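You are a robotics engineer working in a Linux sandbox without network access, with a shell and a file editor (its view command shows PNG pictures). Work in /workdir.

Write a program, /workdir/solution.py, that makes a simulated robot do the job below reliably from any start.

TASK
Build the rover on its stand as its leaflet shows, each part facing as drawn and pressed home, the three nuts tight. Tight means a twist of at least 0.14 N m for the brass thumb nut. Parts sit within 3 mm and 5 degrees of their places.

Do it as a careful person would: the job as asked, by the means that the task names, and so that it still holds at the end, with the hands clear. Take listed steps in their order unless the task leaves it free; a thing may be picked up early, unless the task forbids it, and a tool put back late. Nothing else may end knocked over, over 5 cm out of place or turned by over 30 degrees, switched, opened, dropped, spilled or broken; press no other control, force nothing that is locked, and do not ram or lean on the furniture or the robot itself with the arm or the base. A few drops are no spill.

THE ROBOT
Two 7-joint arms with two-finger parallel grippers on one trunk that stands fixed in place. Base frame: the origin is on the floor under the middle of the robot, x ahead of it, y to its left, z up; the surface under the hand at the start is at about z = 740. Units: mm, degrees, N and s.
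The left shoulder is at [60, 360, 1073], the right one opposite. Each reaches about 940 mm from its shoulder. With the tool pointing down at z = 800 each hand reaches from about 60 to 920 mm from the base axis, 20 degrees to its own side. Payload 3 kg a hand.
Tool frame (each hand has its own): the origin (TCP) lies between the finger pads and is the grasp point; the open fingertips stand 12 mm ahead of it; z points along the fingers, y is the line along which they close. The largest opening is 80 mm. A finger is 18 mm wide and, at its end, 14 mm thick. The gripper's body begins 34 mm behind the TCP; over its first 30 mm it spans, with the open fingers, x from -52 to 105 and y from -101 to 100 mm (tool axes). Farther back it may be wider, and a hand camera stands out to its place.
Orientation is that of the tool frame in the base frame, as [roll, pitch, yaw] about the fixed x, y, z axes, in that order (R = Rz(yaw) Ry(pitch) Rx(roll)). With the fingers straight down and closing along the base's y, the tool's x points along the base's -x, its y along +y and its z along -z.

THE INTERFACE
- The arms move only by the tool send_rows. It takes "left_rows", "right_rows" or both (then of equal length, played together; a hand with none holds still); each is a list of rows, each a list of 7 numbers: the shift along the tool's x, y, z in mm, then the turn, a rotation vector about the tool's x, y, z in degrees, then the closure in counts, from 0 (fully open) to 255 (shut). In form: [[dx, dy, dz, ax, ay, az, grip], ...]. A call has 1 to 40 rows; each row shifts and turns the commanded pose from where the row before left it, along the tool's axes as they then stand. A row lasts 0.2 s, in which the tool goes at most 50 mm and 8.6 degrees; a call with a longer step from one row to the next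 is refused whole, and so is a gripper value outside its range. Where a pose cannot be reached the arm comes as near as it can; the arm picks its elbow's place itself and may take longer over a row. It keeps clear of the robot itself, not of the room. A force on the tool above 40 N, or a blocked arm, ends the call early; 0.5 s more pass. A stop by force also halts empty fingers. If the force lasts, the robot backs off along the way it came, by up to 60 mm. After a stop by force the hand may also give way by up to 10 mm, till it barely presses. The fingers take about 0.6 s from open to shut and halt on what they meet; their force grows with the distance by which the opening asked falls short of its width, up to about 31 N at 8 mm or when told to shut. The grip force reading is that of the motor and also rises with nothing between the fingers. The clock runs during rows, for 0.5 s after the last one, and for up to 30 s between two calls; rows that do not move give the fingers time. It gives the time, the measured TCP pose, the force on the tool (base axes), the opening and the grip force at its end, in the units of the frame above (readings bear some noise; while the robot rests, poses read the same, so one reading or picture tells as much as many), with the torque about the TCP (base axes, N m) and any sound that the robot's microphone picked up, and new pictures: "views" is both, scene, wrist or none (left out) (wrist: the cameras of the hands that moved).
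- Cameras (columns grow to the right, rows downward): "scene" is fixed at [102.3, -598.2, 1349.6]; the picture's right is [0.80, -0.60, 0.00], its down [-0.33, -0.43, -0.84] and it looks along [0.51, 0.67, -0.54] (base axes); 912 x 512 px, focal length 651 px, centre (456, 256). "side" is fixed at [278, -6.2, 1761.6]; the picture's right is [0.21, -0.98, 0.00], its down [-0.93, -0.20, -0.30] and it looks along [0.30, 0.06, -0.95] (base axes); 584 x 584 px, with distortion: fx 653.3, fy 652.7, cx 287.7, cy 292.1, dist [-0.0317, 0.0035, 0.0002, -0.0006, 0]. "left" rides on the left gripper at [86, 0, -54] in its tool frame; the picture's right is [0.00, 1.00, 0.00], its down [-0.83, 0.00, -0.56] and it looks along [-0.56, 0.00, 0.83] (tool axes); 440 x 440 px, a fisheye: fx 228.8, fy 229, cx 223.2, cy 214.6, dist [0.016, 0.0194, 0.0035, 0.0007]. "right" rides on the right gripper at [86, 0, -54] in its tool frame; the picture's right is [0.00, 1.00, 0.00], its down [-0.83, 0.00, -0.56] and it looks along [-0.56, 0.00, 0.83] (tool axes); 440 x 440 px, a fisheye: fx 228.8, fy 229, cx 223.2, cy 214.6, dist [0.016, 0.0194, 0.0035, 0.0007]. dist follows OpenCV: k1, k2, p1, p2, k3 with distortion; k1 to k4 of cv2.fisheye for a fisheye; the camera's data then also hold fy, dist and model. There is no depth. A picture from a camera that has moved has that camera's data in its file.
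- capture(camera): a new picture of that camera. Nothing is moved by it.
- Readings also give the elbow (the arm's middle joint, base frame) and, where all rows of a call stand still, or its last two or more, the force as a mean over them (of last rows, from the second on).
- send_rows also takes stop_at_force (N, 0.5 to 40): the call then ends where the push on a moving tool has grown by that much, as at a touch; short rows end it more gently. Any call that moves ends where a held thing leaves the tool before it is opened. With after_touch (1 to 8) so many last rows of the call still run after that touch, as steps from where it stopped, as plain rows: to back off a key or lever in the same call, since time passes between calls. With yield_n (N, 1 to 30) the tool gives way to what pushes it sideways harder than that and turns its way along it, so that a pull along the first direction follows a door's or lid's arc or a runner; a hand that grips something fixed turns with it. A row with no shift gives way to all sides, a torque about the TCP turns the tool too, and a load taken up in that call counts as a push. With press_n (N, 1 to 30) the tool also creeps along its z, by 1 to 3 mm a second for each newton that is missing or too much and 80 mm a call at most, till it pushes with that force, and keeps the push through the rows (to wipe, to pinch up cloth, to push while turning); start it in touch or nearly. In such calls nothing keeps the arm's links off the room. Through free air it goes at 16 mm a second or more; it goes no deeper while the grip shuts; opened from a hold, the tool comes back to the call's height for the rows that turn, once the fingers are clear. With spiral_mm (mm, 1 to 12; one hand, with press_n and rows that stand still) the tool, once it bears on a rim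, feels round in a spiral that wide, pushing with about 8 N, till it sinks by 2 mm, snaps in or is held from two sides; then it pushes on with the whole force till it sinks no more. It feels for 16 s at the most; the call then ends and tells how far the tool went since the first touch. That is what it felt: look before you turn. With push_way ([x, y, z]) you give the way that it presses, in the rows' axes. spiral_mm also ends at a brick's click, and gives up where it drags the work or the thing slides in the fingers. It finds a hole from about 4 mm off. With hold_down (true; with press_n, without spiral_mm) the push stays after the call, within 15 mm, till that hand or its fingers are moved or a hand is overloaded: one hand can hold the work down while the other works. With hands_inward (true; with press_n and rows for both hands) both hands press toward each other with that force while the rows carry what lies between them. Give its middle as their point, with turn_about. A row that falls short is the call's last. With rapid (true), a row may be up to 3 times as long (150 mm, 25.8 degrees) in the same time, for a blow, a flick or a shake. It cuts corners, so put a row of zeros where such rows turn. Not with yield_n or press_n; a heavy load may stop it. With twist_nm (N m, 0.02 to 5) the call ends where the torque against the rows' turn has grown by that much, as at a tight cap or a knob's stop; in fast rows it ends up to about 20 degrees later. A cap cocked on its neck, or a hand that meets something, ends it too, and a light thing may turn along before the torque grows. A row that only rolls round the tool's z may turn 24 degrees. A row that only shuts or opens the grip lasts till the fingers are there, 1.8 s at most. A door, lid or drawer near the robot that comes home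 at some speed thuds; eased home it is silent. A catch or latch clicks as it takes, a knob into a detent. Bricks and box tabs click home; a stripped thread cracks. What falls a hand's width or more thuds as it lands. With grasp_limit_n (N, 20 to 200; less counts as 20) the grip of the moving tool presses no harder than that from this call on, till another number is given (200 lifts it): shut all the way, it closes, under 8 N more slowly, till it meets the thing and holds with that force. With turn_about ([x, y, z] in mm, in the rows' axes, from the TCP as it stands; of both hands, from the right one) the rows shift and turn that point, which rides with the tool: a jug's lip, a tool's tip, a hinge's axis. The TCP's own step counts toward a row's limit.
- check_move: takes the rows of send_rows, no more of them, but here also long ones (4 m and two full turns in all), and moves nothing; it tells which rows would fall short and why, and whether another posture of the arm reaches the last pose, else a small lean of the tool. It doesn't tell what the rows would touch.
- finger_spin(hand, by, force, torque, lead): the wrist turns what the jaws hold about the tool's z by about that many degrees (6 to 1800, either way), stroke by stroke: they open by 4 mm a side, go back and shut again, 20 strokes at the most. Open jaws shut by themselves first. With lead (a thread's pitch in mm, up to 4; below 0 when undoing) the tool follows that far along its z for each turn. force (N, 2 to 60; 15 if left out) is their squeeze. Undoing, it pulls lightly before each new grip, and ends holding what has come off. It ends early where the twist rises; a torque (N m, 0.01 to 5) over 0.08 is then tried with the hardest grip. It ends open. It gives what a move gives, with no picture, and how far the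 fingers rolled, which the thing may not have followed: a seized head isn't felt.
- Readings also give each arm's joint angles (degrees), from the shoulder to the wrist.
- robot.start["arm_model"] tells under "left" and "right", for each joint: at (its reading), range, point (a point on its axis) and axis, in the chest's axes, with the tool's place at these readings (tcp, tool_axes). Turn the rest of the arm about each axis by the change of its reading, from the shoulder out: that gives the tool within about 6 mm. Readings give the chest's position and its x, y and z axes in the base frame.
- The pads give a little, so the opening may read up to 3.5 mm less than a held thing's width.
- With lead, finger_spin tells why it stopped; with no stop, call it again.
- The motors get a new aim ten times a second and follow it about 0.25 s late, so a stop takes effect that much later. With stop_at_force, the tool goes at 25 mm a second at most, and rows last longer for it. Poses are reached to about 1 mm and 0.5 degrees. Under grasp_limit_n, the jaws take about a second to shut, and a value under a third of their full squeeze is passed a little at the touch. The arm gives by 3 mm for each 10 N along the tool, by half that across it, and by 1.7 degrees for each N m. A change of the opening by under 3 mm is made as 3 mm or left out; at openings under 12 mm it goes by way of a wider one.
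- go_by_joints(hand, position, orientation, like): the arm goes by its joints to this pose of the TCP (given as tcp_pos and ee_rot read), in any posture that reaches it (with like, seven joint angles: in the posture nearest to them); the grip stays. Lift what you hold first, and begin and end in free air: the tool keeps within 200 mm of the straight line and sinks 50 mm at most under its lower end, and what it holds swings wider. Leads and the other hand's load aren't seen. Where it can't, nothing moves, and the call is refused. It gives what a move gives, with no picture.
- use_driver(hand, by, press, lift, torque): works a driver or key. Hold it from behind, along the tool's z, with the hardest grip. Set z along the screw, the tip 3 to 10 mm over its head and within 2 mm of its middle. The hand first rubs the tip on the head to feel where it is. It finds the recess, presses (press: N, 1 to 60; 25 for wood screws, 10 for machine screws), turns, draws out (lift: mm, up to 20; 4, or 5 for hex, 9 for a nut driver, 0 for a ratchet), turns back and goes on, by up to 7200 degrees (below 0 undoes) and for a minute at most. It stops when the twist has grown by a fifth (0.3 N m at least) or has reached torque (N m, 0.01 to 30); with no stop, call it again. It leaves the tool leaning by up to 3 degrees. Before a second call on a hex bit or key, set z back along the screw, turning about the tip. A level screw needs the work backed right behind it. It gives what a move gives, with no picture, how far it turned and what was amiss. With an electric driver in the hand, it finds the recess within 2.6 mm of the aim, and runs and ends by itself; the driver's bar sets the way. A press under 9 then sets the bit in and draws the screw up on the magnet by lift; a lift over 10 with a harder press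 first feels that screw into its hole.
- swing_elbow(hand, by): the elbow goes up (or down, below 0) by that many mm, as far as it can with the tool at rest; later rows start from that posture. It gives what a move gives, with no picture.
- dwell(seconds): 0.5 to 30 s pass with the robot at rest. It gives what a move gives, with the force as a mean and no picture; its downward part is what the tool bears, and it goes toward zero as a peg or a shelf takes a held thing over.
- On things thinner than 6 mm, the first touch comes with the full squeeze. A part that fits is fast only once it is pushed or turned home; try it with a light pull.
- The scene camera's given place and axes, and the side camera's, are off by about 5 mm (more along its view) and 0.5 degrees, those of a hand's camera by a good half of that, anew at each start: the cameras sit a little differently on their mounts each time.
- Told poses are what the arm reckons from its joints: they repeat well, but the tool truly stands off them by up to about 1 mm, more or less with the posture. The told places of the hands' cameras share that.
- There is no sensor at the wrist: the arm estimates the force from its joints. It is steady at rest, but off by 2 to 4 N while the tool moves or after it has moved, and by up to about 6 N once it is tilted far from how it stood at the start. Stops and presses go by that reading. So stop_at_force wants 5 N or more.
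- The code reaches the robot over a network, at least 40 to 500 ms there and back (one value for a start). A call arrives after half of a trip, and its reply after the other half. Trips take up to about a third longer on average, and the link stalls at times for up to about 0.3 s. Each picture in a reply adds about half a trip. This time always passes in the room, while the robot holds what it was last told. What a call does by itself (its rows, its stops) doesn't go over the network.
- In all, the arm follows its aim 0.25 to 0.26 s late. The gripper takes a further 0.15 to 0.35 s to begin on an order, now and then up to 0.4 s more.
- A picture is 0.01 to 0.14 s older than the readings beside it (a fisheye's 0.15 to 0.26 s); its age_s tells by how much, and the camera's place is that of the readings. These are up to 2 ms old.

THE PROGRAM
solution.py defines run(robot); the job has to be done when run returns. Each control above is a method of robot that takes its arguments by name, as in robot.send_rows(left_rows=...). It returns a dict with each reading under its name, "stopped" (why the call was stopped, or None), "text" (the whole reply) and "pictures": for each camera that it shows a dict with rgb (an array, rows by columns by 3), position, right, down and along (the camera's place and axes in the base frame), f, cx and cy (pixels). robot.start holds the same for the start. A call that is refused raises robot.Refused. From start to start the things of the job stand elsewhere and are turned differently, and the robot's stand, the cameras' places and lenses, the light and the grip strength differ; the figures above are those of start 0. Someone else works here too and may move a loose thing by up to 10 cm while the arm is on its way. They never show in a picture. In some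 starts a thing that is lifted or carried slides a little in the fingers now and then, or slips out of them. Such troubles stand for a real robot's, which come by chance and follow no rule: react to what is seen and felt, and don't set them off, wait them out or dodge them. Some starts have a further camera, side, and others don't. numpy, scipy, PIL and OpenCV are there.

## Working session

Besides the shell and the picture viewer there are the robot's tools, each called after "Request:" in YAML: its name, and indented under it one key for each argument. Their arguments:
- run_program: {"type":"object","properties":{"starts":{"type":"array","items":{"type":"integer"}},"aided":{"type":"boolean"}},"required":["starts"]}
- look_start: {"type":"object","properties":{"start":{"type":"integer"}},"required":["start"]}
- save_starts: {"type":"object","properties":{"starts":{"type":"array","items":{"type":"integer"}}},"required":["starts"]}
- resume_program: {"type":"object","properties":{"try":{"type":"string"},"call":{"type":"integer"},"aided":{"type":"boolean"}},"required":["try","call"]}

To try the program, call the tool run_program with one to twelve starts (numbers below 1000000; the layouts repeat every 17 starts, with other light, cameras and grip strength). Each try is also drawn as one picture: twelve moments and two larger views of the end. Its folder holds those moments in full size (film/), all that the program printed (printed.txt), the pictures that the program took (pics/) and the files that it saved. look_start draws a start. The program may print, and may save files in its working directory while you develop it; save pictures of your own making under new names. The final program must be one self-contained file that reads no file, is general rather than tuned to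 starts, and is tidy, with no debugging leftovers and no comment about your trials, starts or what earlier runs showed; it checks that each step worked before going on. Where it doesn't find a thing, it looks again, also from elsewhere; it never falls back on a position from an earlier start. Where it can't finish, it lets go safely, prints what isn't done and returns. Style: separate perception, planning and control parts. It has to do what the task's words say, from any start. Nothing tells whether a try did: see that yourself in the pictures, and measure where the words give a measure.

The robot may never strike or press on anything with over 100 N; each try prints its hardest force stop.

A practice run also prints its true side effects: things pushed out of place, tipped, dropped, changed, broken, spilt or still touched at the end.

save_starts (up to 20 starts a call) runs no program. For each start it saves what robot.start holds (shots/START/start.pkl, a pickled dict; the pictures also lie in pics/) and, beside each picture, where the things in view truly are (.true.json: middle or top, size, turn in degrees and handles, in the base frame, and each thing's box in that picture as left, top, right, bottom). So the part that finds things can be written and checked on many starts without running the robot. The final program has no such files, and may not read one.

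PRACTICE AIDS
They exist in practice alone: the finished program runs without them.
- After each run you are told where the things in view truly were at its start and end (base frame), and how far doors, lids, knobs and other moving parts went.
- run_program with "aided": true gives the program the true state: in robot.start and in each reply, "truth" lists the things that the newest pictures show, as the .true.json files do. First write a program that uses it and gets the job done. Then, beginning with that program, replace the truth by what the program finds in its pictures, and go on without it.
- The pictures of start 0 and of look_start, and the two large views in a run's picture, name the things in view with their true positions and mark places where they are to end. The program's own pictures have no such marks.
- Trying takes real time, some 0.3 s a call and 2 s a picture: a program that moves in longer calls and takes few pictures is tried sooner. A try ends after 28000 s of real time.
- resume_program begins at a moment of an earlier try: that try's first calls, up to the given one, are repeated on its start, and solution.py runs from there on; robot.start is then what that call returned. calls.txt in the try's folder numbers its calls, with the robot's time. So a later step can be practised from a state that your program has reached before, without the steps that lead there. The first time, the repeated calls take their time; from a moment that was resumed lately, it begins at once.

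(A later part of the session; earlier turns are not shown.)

```bash
cd /workdir; ls -la . src dev; cat src/a_geometry.py src/b_shapes.py
```

```text
.:
total 44
drwxr-xr-x  8 agent agent 4096 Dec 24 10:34 .
drwxr-xr-x 22 root  root  4096 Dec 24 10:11 ..
drwxr-xr-x  3 agent agent 4096 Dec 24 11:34 dev
drwxr-xr-x  2 agent agent 4096 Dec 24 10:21 pics
drwxr-xr-x 21 agent agent 4096 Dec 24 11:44 runs
drwxr-xr-x 19 agent agent 4096 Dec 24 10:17 shots
-rw-r--r--  1 agent agent 5463 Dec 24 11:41 solution.py
drwxr-xr-x  2 agent agent 4096 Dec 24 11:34 src
drwxr-xr-x  3 agent agent 4096 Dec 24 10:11 start0

dev:
total 144
drwxr-xr-x 3 agent agent  4096 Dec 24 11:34 .
drwxr-xr-x 8 agent agent  4096 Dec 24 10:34 ..
drwxr-xr-x 2 agent agent  4096 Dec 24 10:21 __pycache__
-rw-r--r-- 1 agent agent  2467 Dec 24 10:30 ba0.py
-rw-r--r-- 1 agent agent   176 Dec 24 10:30 cal0.npy
-rw-r--r-- 1 agent agent  3107 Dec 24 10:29 camlib.py
-rw-r--r-- 1 agent agent  1165 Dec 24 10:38 chassis.pkl
-rw-r--r-- 1 agent agent  1169 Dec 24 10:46 chassis2.pkl
-rw-r--r-- 1 agent agent  1129 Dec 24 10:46 chassis3.pkl
-rw-r--r-- 1 agent agent  1349 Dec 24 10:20 ctl0.py
-rw-r--r-- 1 agent agent  2138 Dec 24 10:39 ctl1.py
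-rw-r--r-- 1 agent agent   443 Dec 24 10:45 fit2.py
-rw-r--r-- 1 agent agent  2120 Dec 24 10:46 fit3.py
-rw-r--r-- 1 agent agent  2916 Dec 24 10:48 fit4.py
-rw-r--r-- 1 agent agent  1969 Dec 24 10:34 fit_chassis.py
-rw-r--r-- 1 agent agent  4342 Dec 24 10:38 fit_parts.py
-rw-r--r-- 1 agent agent   760 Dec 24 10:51 lay.py
-rw-r--r-- 1 agent agent 43615 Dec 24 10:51 layouts.pkl
-rw-r--r-- 1 agent agent   948 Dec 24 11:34 lib.py
-rw-r--r-- 1 agent agent   400 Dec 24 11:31 logview.py
-rw-r--r-- 1 agent agent   756 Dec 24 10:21 mont.py
-rw-r--r-- 1 agent agent  1073 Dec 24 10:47 o1.py
-rw-r--r-- 1 agent agent   954 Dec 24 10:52 o2.py
-rw-r--r-- 1 agent agent  5937 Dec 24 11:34 shapes0.py

src:
total 48
drwxr-xr-x 2 agent agent  4096 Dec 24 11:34 .
drwxr-xr-x 8 agent agent  4096 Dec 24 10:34 ..
-rw-r--r-- 1 agent agent  1788 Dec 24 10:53 a_geometry.py
-rw-r--r-- 1 agent agent  7094 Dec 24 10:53 b_shapes.py
-rw-r--r-- 1 agent agent 11038 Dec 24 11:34 c_render.py
-rw-r--r-- 1 agent agent  6555 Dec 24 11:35 d_fit.py
-rw-r--r-- 1 agent agent  6603 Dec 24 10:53 f_arm.py
import copy
import itertools
import math

import cv2
import numpy as np
from scipy.optimize import least_squares
from scipy.spatial.transform import Rotation

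# ----------------------------------------------------------------------------
# Geometry.  A pose is a 4 x 4 matrix; lengths are in mm, angles in degrees.
# ----------------------------------------------------------------------------

UP = np.array([0.0, 0.0, 1.0])


def shift(x=0.0, y=0.0, z=0.0):
    pose = np.eye(4)
    pose[:3, 3] = x, y, z
    return pose


def turn(x=0.0, y=0.0, z=0.0):
    """The pose that turns by a rotation vector."""
    pose = np.eye(4)
    pose[:3, :3] = cv2.Rodrigues(np.radians([float(x), float(y), float(z)]))[0]
    return pose


def nudge(step):
    """The pose for six numbers: a shift and a rotation vector."""
    pose = turn(*step[3:6])
    pose[:3, 3] = step[:3]
    return pose


def six(pose):
    """The inverse of nudge."""
    return np.r_[pose[:3, 3], Rotation.from_matrix(pose[:3, :3]).as_rotvec(degrees=True)]


def inverse(pose):
    out = np.eye(4)
    out[:3, :3] = pose[:3, :3].T
    out[:3, 3] = -pose[:3, 3] @ pose[:3, :3]
    return out


def carry(pose, points):
    return np.asarray(points, float) @ pose[:3, :3].T + pose[:3, 3]


def placed(pose, position):
    """The same orientation at another position."""
    out = pose.copy()
    out[:3, 3] = position
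    return out


def heading(vector):
    return math.degrees(math.atan2(vector[1], vector[0]))


def wrap(angle):
    return (angle + 180.0) % 360.0 - 180.0


def angle_between(a, b):
    return math.degrees(math.acos(np.clip(np.dot(a, b) / np.linalg.norm(a) / np.linalg.norm(b), -1, 1)))


def length(vector):
    return float(np.linalg.norm(vector))


def unit(vector):
    return vector / length(vector)
# ----------------------------------------------------------------------------
# The kit.  Shapes are lists of solids.  A part's frame has its origin in the
# middle of its underside and the axes of the rover: x to the rear, z up.
# ----------------------------------------------------------------------------

# Colours as multiples of the colour of the bench.
COLOURS = dict(
    bench=(1, 1, 1), vague=(1, 1, 1), plate=(1.15, .95, 1.05), tab=(1.35, 1.08, 1.15), black=(.28, .22, .25),
    white=(1.6, 1.25, 1.4), yellow=(1.45, .9, .15), blue=(.35, .5, 1.3), red=(1.3, .25, .25), orange=(1.75, .65, .25),
    green=(.5, 1, .45), board=(.22, .6, .42), teal=(.25, .8, .9), purple=(.8, .35, 1.05), brass=(1.1, .65, .15),
    steel=(1.2, .95, 1.05), finger=(1.1, .95, 1.15), hole=(.35, .3, .33))
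MATERIALS = list(COLOURS)
VAGUE = MATERIALS.index("vague")


class Solid:
    """A box, or a cylinder along its own z."""

    def __init__(self, material, pose, half, round_=False):
        self.material, self.pose, self.half, self.round = MATERIALS.index(material), pose, np.array(half, float), round_


def about(middle, size):
    return middle - size / 2, middle + size / 2


def box(material, x, y, z):
    low, high = np.sort([x, y, z]).T
    return Solid(material, shift(*(low + high) / 2), (high - low) / 2)


def rod(material, radius, x, y, z):
    """A cylinder along that one of x, y, z which is given as a span."""
    axis = [isinstance(value, tuple) for value in (x, y, z)].index(True)
    pose = shift(np.mean(x), np.mean(y), np.mean(z)) @ (turn(y=90), turn(x=90), turn())[axis]
    return Solid(material, pose, (radius, radius, np.ptp((x, y, z)[axis]) / 2), True)


def socket(material, x, y, inner, wall, z):
    return ([box(material, about(x + s * (inner[0] + wall) / 2, wall), about(y, inner[1] + 2 * wall), z) for s in (-1, 1)]
            + [box(material, about(x, inner[0]), about(y + s * (inner[1] + wall) / 2, wall), z) for s in (-1, 1)])


def slab(material, x, y, z):
    """A plate whose rounded corners are left out of any comparison."""
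    return [box(material, x, y, z)] + [rod("vague", 2.5, a, b, (z[0], z[1] + 0.1))
                                       for a in (x[0] + 1, x[1] - 1) for b in (y[0] + 1, y[1] - 1)]


STUDS = ((58, 0), (-24, 41), (-24, -41))
STUD_TOP = 37.8
CHASSIS_HEIGHT = 30.0


def chassis_shape():
    shape = slab("plate", (-80, 80), (-51, 51), (-3, 0)) + socket("black", -69, 0, (10.7, 22.8), 2.6, (0, 6.2))
    for x in (-40, -8):
        shape += [box("black", about(x, 20.7), about(0, 52.7), (0, 2.1)), box("white", about(x + 1, 3), about(12, 6), (0, 2.3)),
                  box("white", about(x, 8), about(-12, 2), (0, 2.3)), box("white", about(x, 2), about(-12, 8), (0, 2.3))]
        for s, colour in ((1, "black"), (-1, "red")):
            shape.append(box(colour, about(x, 13.7), about(s * 27.3, 3.2), (0, 12.7)))
            shape += [box("black", about(x + t * 9, 2.9), about(s * 17.5, 6.7), (0, 9.2)) for t in (-1, 1)]
    for s, colour in ((1, "yellow"), (-1, "blue")):
        shape += socket(colour, 44, s * 38, (64.3, 19.4), 3.4, (0, 5.2))
        shape.append(box("tab", about(-82.5, 4.6), about(s * 32, 24), (-25, 2.6)))
        shape += [box("tab", about(x, 20), about(s * 53.8, 4.6), (-25, 2.6)) for x in (-55, 15)]
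    shape += [box("tab", about(82.5, 4.6), about(0, 40), (-25, 2.6)), box("tab", (-100, 100), about(0, 111.4), (-28, -25))]
    return shape + [rod("steel", 2.7, x, y, (0, STUD_TOP)) for x, y in STUDS]


def battery_shape():
    return [rod("green", 7, 0, (-10.8, 25), 7), rod("red", 7, 0, (-23.8, -10.8), 7),
            rod("steel", 2.3, 0, (-25, -23.8), 7), rod("steel", 5, 0, (25, 25.2), 7)]


def motor_shape(colour, side):
    can = rod("steel", 1, (-28.5, -12), 0, 11)
    can.half[:2] = 9.5, 8.5
    return [box(colour, (-4, 32), about(0, 19), (0, 22)), box(colour, (-12, -4), about(0, 18.5), (0, 20)), can,
            box("black", (-32, -28.5), about(0, 15), about(11, 20)),
            rod("tab", 3.6, 20.2, (side * 9, side * 16.3), 12), rod("tab", 2.3, 20.2, (side * 16.3, side * 27.5), 12)]


def bumper_shape():
    return [box("orange", about(0, 13.6), about(0, 55.6), (7.6, 17)), box("black", about(0, 10), about(0, 22), (0, 7.6)),
            box("orange", (-13.9, -11.4), about(0, 75.3), (8.5, 16.8))] + [
                rod("steel", 2.3, (-11.4, -6.8), y, 12.3) for y in (-20, 20)]


def sleeve_shape():
    return [rod("white", 7.1, 0, 0, (0, 28)), rod("hole", 3.2, 0, 0, (-0.1, 28.1))]


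def deck_shape():
    shape = slab("board", (-56, 56), (-50, 50), (0, 2.2)) + socket("teal", -44, 0, (10, 22.1), 3.3, (2.2, 8.5))
    shape += socket("red", 12, 33, (22.1, 10), 3.3, (2.2, 8.5)) + socket("purple", 12, -33, (22.1, 10), 3.3, (2.2, 8.5))
    shape += [box("black", about(-3.8, 20), about(0, 20), (2.2, 20.3)), box("black", about(20, 12), about(0, 12), (2.2, 3.7))]
    return shape + [rod("plate", 3.4, x - 16, y, (-0.05, 2.25)) for x, y in STUDS]


def nut_shape():
    return [rod("brass", 10.8, 0, 0, (5.3, 15.5)), rod("brass", 6.9, 0, 0, (0, 5.3))]


def module_shape(colour, can, post):
    return [box(colour, about(0, 33.7), about(0, 21.8), (7.4, 10)), box("black", about(0, 22), about(0, 10), (0, 7.4)),
            box("steel", about(can[0], can[1]), about(0, can[2]), (10, can[3])), rod("black", post[1], post[0], 0, (10, post[2]))]


def sensor_shape():
    shape = [box("teal", (4.4, 7), about(0, 43.4), (7.6, 28)), box("black", about(1.4, 10), about(0, 22), (0, 7.6))]
    for y in (-13.1, 13.1):
        shape += [rod("steel", 7.8, (-6.4, 4.4), y, 18.3), rod("hole", 6.5, (-6.5, -6.4), y, 18.3)]
    return shape


def wheel_shape():
    """The wheel's origin is its centre; the hub faces -y."""
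    return [rod("black", 27.8, 0, about(0, 17.6), 0), rod("white", 20.8, 0, about(0, 18), 0),
            rod("orange", 7, 0, (-9.8, 0), 0), rod("hole", 3, 0, (0, 9.1), 0)]


def finger_shape(width):
    shape = []
    for s in (-1, 1):
        near, pad, back = s * width / 2, s * (width / 2 + 8.5), s * (width / 2 + 14)
        shape += [box("black", (-9, 9), (near, pad), (-6, 12)), box("finger", (-9, 9), (pad, back), (-6, 12)),
                  Solid("finger", shift(0, near + s * 16, -13) @ turn(x=s * 30), (10, 3.5, 10)),
                  box("finger", (-10.5, 10.5), (near + s * 13, near + s * 25), (-36, -22))]
    return shape


HAND = [box("finger", (-28, 28), (-101, 101), (-110, -34)), box("black", (-52, -28), (-18, 18), (-85, -47)),
        box("black", (68, 105), (-15, 15), (-74, -37)), box("black", (28, 86), (-10, 10), (-100, -58)),
        box("finger", (-55, 55), (-55, 55), (-260, -100))]
SHAPES = {
    "chassis": chassis_shape(), "battery": battery_shape(), "bumper": bumper_shape(), "sleeve": sleeve_shape(),
    "yellow motor": motor_shape("yellow", 1), "blue motor": motor_shape("blue", -1), "deck": deck_shape(),
    "nut": nut_shape(), "sensor": sensor_shape(), "wheel": wheel_shape(),
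    "radio": module_shape("purple", (-3.5, 16.6, 17.6, 18), (12, 2.1, 39.5)),
    "driver": module_shape("red", (-4.5, 15, 18, 20.2), (10.5, 4.3, 20.2))}
```

```bash
cd /workdir; cat src/c_render.py src/d_fit.py
```

```text
# ----------------------------------------------------------------------------
# Perception: pictures, drawing of shapes, fitting of drawn shapes to pictures
# ----------------------------------------------------------------------------


FAR = 1e4
SHARPNESS = 0.8


class Lens:
    """The fisheye of a hand camera, with two by two rays for each pixel."""

    def __init__(self, data):
        self.focal = np.array([data["f"], data.get("fy", data["f"])], float)
        self.centre = np.array([data["cx"], data["cy"]], float)
        self.dist = np.asarray(data["dist"], float)
        self.rows, self.cols = data["rgb"].shape[:2]
        row, col = np.mgrid[:2 * self.rows, :2 * self.cols]
        fine = (np.dstack([col, row]) + np.random.default_rng(0).random(col.shape + (2,))) / 2 - 0.5
        row, col = np.mgrid[:self.rows, :self.cols]
        self.rays = {1: self.ray(np.dstack([col, row])).astype(np.float32), 2: self.ray(fine).astype(np.float32)}

    def pixel(self, points):
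        radial = np.hypot(points[..., 0], points[..., 1]) + 1e-9
        angle = np.arctan2(radial, points[..., 2])
        return points[..., :2] * (self._bend(angle) / radial)[..., None] * self.focal + self.centre

    def ray(self, pixels):
        flat = (np.asarray(pixels, float) - self.centre) / self.focal
        bent = np.hypot(flat[..., 0], flat[..., 1]) + 1e-9
        angles = np.linspace(0, 1.6, 3200)
        angle = np.interp(bent, self._bend(angles), angles)
        return np.concatenate([flat * (np.sin(angle) / bent)[..., None], np.cos(angle)[..., None]], -1)

    def _bend(self, angle):
        square, k = angle * angle, self.dist
        return angle * (1 + square * (k[0] + square * (k[1] + square * (k[2] + square * k[3]))))


class Drawing:
    """Solids cast into a window (left, top, right, bottom) of a picture.

    scene lists (shape, pose in the camera's frame).  For each ray, face holds the number of the face that it meets
    (0 for none) and depth how far away that is."""

    CORNERS = np.array([c for c in itertools.product((-1, 0, 1), repeat=3)], float)

    def __init__(self, lens, scene, window, fineness):
        self.window, self.fineness = window, fineness
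        left, top, right, bottom = (fineness * edge for edge in window)
        self.rays = lens.rays[fineness][top:bottom, left:right]
        self.face = np.zeros(self.rays.shape[:2], np.int32)
        self.depth = np.full(self.rays.shape[:2], FAR, np.float32)
        self.solids = [(owner, solid, pose @ solid.pose) for owner, (shape, pose) in enumerate(scene) for solid in shape]
        for number, (_, solid, pose) in enumerate(self.solids):
            outline = (lens.pixel(carry(pose, self.CORNERS * solid.half)) + 0.5) * fineness - (left, top)
            slack = 2 + 0.04 * np.ptp(outline, axis=0).max()
            (x0, y0), (x1, y1) = np.maximum(outline.min(0) - slack, 0).astype(int), (outline.max(0) + slack).astype(int)
            area = np.s_[y0:max(y1, 0), x0:max(x1, 0)]
            if self.depth[area].size:
                depth, side = self._cast(solid, pose, self.rays[area])
                nearer = depth < self.depth[area]
                self.depth[area][nearer] = depth[nearer]
                self.face[area][nearer] = side[nearer] + (1 + 3 * number)
        self.owner = np.array([-1] + [owner for owner, _, _ in self.solids for _ in range(3)])
        self.material = np.array([0] + [solid.material for _, solid, _ in self.solids for _ in range(3)])

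    @staticmethod
    def _cast(solid, pose, rays):
        start = (-pose[:3, 3] @ pose[:3, :3] / solid.half).astype(np.float32)
        way = np.tensordot((pose[:3, :3] / solid.half).T.astype(np.float32), rays, (1, 2))
        with np.errstate(all="ignore"):
            pace = 1 / way
            middle, spread = -start[:, None, None] * pace, np.abs(pace)
            enter, leave = middle - spread, middle + spread
            if solid.round:
                square = way[0] * way[0] + way[1] * way[1]
                nearest = -(start[0] * way[0] + start[1] * way[1]) / square
                chord = np.sqrt(nearest * nearest - (start[0] ** 2 + start[1] ** 2 - 1) / square)
                wall, side, out = nearest - chord, 0, nearest + chord
            else:
                wall, side, out = np.maximum(enter[0], enter[1]), enter[1] > enter[0], np.minimum(leave[0], leave[1])
            depth = np.maximum(wall, enter[2])
            met = (depth < np.minimum(out, leave[2])) & (depth > 0)
            return np.where(met, depth, np.float32(FAR)), np.where(enter[2] > wall, 2, side)

    def per_pixel(self, values):
        """A value for each ray, averaged over each pixel."""
        size = self.window[2] - self.window[0], self.window[3] - self.window[1]
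        return cv2.resize(values.astype(np.float32, copy=False), size, interpolation=cv2.INTER_AREA)

    def per_face(self, values):
        """A value for each pixel, summed over each face."""
        spread = cv2.resize(values, self.face.shape[::-1], interpolation=cv2.INTER_NEAREST)
        return np.bincount(self.face.ravel(), spread.ravel(), len(self.owner)) / self.fineness ** 2

    def foremost(self, reach):
        """For each pixel, the face and the point nearest to the camera within reach: an edge moves with these."""
        fine, size = self.fineness, 2 * reach * self.fineness + 1
        order = np.round(np.minimum(self.depth, 2000) * 4).astype(np.float64) * 4096 + self.face
        order = cv2.erode(order, np.ones((size, size), np.uint8))[::fine, ::fine]
        return (order % 4096).astype(int), self.rays[::fine, ::fine] * (order // 4096 / 4)[..., None]

    def lighting(self, up):
        """How bright each face should be: the light comes from above."""
        light = [1.0]
        for _, solid, pose in self.solids:
            rise = -np.sign(pose[:3, 3] @ pose[:3, :3]) * (up @ pose[:3, :3])
            if solid.round:
                rise[0] = 0.8 * math.sqrt(max(0.0, 1 - rise[2] ** 2))
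            light.extend(0.62 + 0.38 * np.maximum(rise, -0.3))
        return np.array(light)


def blur(image, sigma):
    return cv2.GaussianBlur(image, (0, 0), sigma, borderType=cv2.BORDER_REPLICATE)


def window_around(lens, scene, margin):
    corners = np.vstack([carry(pose @ solid.pose, Drawing.CORNERS * solid.half) for shape, pose in scene for solid in shape])
    pixels = lens.pixel(corners)
    left, top = np.maximum(pixels.min(0) - margin, 0).astype(int)
    right, bottom = np.minimum(pixels.max(0) + margin, (lens.cols, lens.rows)).astype(int)
    return (left, top, right, bottom) if right - left > 8 and bottom - top > 8 else None


class Comparison:
    """A drawing, coloured to match its window of a picture, and what is left over."""

    def __init__(self, view, drawing, softness, free_colours=True):
        left, top, right, bottom = drawing.window
        seen, usable = view.image[top:bottom, left:right], view.usable[top:bottom, left:right]
        sigma = math.hypot(SHARPNESS, softness)
        seen = blur(seen, softness) if softness else seen
        empty = blur(drawing.per_pixel(drawing.face == 0), sigma)
        vague = blur(drawing.per_pixel((drawing.material == VAGUE)[drawing.face]), sigma)
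        backdrop = self._backdrop(seen, empty, usable, 2.0 + 3 * softness)
        tint, light = view.tints, drawing.lighting(view.up)
        shade = np.ones(len(light))
        self.weight = usable * np.clip(1 - 6 * vague, 0, 1)
        trust = self.weight * (1 - empty)
        for round_ in range(4 if free_colours else 1):
            if round_:
                tint, shade = self._recolour(drawing, seen - drawn, trust, sigma, tint, shade, light)
            colours = (tint[drawing.material] * (shade * light)[:, None]).astype(np.float32)
            colours[0] = 0
            drawn = blur(drawing.per_pixel(colours[drawing.face]), sigma) + empty[..., None] * backdrop
        level = blur(self.weight * drawn.mean(2), 4 + 3 * softness) + 1e-3
        gain = (blur(self.weight * seen.mean(2), 4 + 3 * softness) + 1e-3) / level
        self.tint, self.seen, self.backdrop, self.empty = tint, seen, backdrop, empty
        self.drawn = drawn * gain[..., None] if free_colours else drawn
        self.scale = 1 / (0.25 * view.bench.mean() + blur(seen.mean(2), 2.5))
        self.error = self._emphasise(seen - self.drawn)

    def _emphasise(self, difference):
        """Shadows and highlights change the brightness, so differences of hue count for more."""
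        return (difference - 0.55 * difference.mean(2, keepdims=True)) * self.scale[..., None]

    @staticmethod
    def _backdrop(seen, empty, usable, sigma):
        clear = (np.clip(empty * 12 - 11, 0, 1) * usable).astype(np.float32)
        total, weight = 1e-7 * seen, 1e-7
        for share, size in ((1, sigma), (0.003, 3 * sigma)):
            total = total + share * blur(seen * clear[..., None], size)
            weight = weight + share * blur(clear, size)[..., None]
        return total / weight

    @staticmethod
    def _recolour(drawing, rest, trust, sigma, tint, shade, light):
        rest = blur(rest * trust[..., None], sigma)
        area = drawing.per_face(blur(trust, sigma))
        sums = np.stack([drawing.per_face(np.ascontiguousarray(rest[..., c])) for c in range(3)], 1)
        base = tint[drawing.material] * light[:, None]
        change = ((sums * base).sum(1) / (base * base).sum(1) - 4 * (shade - 1)) / (area + 4)
        change = np.clip(shade + change, 0.3, 2.5) - shade
        sums -= (change * area)[:, None] * base
        shade = shade + change
        bright = shade * light
        extent = np.bincount(drawing.material, area * bright * bright, len(tint)) + 4
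        tint = tint + np.stack([np.bincount(drawing.material, sums[:, c] * bright, len(tint)) / extent for c in range(3)], 1)
        return np.maximum(tint, 3), shade

    def equations(self, lens, points, moving, motion):
        """Normal equations for a motion (points x 3 x freedoms, in the camera's frame) of the pixels that move."""
        slopes = [self._emphasise(cv2.Scharr(self.drawn, cv2.CV_32F, dx, 1 - dx) / 32)[moving] for dx in (1, 0)]
        points, error = points[moving].astype(float), self.error[moving]
        here = lens.pixel(points)
        flow = np.stack([(lens.pixel(points + 0.01 * axis) - here) / 0.01 for axis in np.eye(3)], -1)
        slope = -np.stack(slopes, -1) @ flow @ motion
        size = (error * error).sum(1)
        edges = (slopes[0] ** 2 + slopes[1] ** 2).sum(1)
        weight = self.weight[moving] / (1 + size / (0.04 ** 2 + 0.5 * edges))
        weighted = (slope * weight[:, None, None]).reshape(-1, motion.shape[-1])
        return weighted.T @ slope.reshape(weighted.shape), weighted.T @ error.ravel()


def rigid_motion(points, frame):
    """How points move for a shift (mm) and a turn (degrees) in the axes of a frame."""
    arms = points - frame[:3, 3]
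    axes = frame[:3, :3].T
    return np.stack([np.broadcast_to(a, arms.shape) for a in axes] + [np.cross(np.radians(a), arms) for a in axes], -1)


class Camera:
    """A hand camera, with what has been learned about its mount and about the colour of the bench in it."""

    def __init__(self, data):
        self.lens = Lens(data)
        self.mount = np.zeros(6)
        self.bench = None

    def bench_colour(self, image):
        pixels = image[:280:3, 30:-30:3].reshape(-1, 3)
        pixels = pixels[pixels[:, 1] > 35]
        hues = np.log((pixels[:, ::2] + 1) / (pixels[:, 1:2] + 1))
        if self.bench is None:
            near = (hues[:, 0] < -0.06) & (hues[:, 0] > -0.5) & (hues[:, 1] < 0.0) & (hues[:, 1] > -0.35)
            self.bench = np.median(pixels[near], 0) if near.any() else np.array([100.0, 125.0, 108.0])
        hue = np.log(self.bench[::2] / self.bench[1])
        for _ in range(3):
            near = np.linalg.norm(hues - hue, axis=1) < 0.07
            if near.sum() < 300:
                return self.bench
            hue = np.median(hues[near], 0)
        return np.exp([hue[0], 0, hue[1]]) * np.percentile(pixels[near, 1], 60)


class View:
    """A picture of a hand camera, with the hand that took it."""

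    def __init__(self, camera, data, tool, width):
        self.camera, self.lens, self.tool, self.width = camera, camera.lens, tool.copy(), width
        self.image = data["rgb"].astype(np.float32)
        self.told = shift(*data["position"])
        self.told[:3, :3] = Rotation.from_matrix(np.array([data["right"], data["down"], data["along"]]).T).as_matrix()
        self.up = self.told[2, :3]
        self.bench = camera.bench_colour(self.image)
        self.tints = np.array(list(COLOURS.values())) * self.bench
        rays = self.lens.rays[1]
        in_tool = rays @ (tool[:3, :3].T @ self.told[:3, :3]).T.astype(np.float32)
        under_palm = (in_tool[..., 0] < 0) & (in_tool[..., 2] < -0.4 * in_tool[..., 0])
        self.usable = ((rays[..., 2] > 0.53) & ~under_palm).astype(np.float32)

    @property
    def pose(self):
        return self.told @ nudge(self.camera.mount)

    @property
    def fingers(self):
        return finger_shape(self.width), self.tool

    def pixel(self, points):
        return self.lens.pixel(carry(inverse(self.pose), points))

    def sees(self, point):
        col, row = np.round(self.pixel(point)).astype(int)
        return 8 <= col < self.lens.cols - 8 and 8 <= row < self.lens.rows - 8 and self.usable[row, col] > 0

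    def on_level(self, pixels, height):
        """Where the rays of some pixels meet a level plane."""
        pose = self.pose
        rays = self.lens.ray(pixels) @ pose[:3, :3].T
        return pose[:3, 3] + rays * ((height - pose[2, 3]) / np.minimum(rays[..., 2:], -1e-3))

    def in_camera(self, scene):
        back = inverse(self.pose)
        return [(shape, back @ pose) for shape, pose in scene]


class Body:
    """A shape whose pose is to be fitted.  spread tells how far it may be off, in the axes of frame."""

    def __init__(self, shape, pose, spread, frame=None):
        self.shape, self.pose, self.spread = shape, pose, np.maximum(spread, 1e-3)
        self.frame = pose if frame is None else frame
        self.in_frame = inverse(self.frame) @ pose
        self.step = np.zeros(6)


def body_equations(view, comparison, points, moving, frame):
    """Normal equations for a body and for the camera.  The body's size in the picture tells little of its distance."""
    seen = points[moving]
    receding = np.broadcast_to(seen.mean(0) * 2 / math.sqrt(len(seen)), seen.shape)[..., None]
    motion = np.dstack([rigid_motion(seen, frame), -rigid_motion(seen, np.eye(4)), receding])
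    square, push = (term / 0.2 ** 2 for term in comparison.equations(view.lens, points, moving, motion))
    share = square[:12, 12] / (square[12, 12] + 1)
    return square[:12, :12] - np.outer(share, square[12, :12]), push[:12] - share * push[12]


def refine(views, bodies, others=(), levels=(2, 1, 0.5, 0, 0), focus=None, mounts=False):
    """Move the bodies, and with mounts the cameras, till their drawings match the views."""
    cameras = list({id(view.camera): view.camera for view in views}.values()) if mounts else []
    spread = [body.spread for body in bodies] + [(3, 3, 3, 0.4, 0.4, 0.4)] * len(cameras)
    spread = np.concatenate(spread + [(0.25, 0.25, 0.25, 0.08, 0.08, 0.08) if len(views) > 1 else (1e-3,) * 6] * len(views))
    state = np.concatenate([body.step for body in bodies] + [camera.mount for camera in cameras] + [np.zeros(6 * len(views))])
    blocks = state.reshape(-1, 6)
    for softness in levels:
        normal, pull = np.diag(spread ** -2.0), -state / spread ** 2
        for number, view in enumerate(views, len(bodies) + len(cameras)):
            back = inverse(view.pose @ nudge(blocks[number]))
            scene = [(shape, back @ pose) for shape, pose in [(body.shape, body.pose) for body in bodies] + [view.fingers, *others]]
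            window = window_around(view.lens, view.in_camera(focus) if focus else scene[:len(bodies)], 8 + 3 * int(softness))
            if window is None:
                continue
            drawing = Drawing(view.lens, scene, window, 1 if softness >= 1 else 2)
            comparison = Comparison(view, drawing, softness)
            face, points = drawing.foremost(2 + int(1.5 * softness))
            for index, body in enumerate(bodies):
                moving = (drawing.owner[face] == index) & (comparison.weight > 0)
                if moving.sum() < 20:
                    continue
                frame = back @ body.frame @ shift(*body.step[:3])
                square, push = body_equations(view, comparison, points, moving, frame)
                spreading = np.zeros((12, len(state)))
                spreading[:6, 6 * index:6 * index + 6] = spreading[6:, 6 * number:6 * number + 6] = np.eye(6)
                if mounts:
                    first = 6 * (len(bodies) + cameras.index(view.camera))
                    spreading[6:, first:first + 6] = np.eye(6)
                normal += spreading.T @ square @ spreading
                pull += spreading.T @ push
        state += np.linalg.solve(normal, pull) * 1.35
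        for body, step in zip(bodies, blocks):
            body.step, body.pose = step.copy(), body.frame @ nudge(step) @ body.in_frame
        for camera, mount in zip(cameras, blocks[len(bodies):]):
            camera.mount = mount.copy()
    return bodies[0].pose


def merged(scene):
    """Several shapes at their poses as one shape."""
    return [Solid(MATERIALS[solid.material], pose @ solid.pose, solid.half, solid.round) for shape, pose in scene for solid in shape]
```

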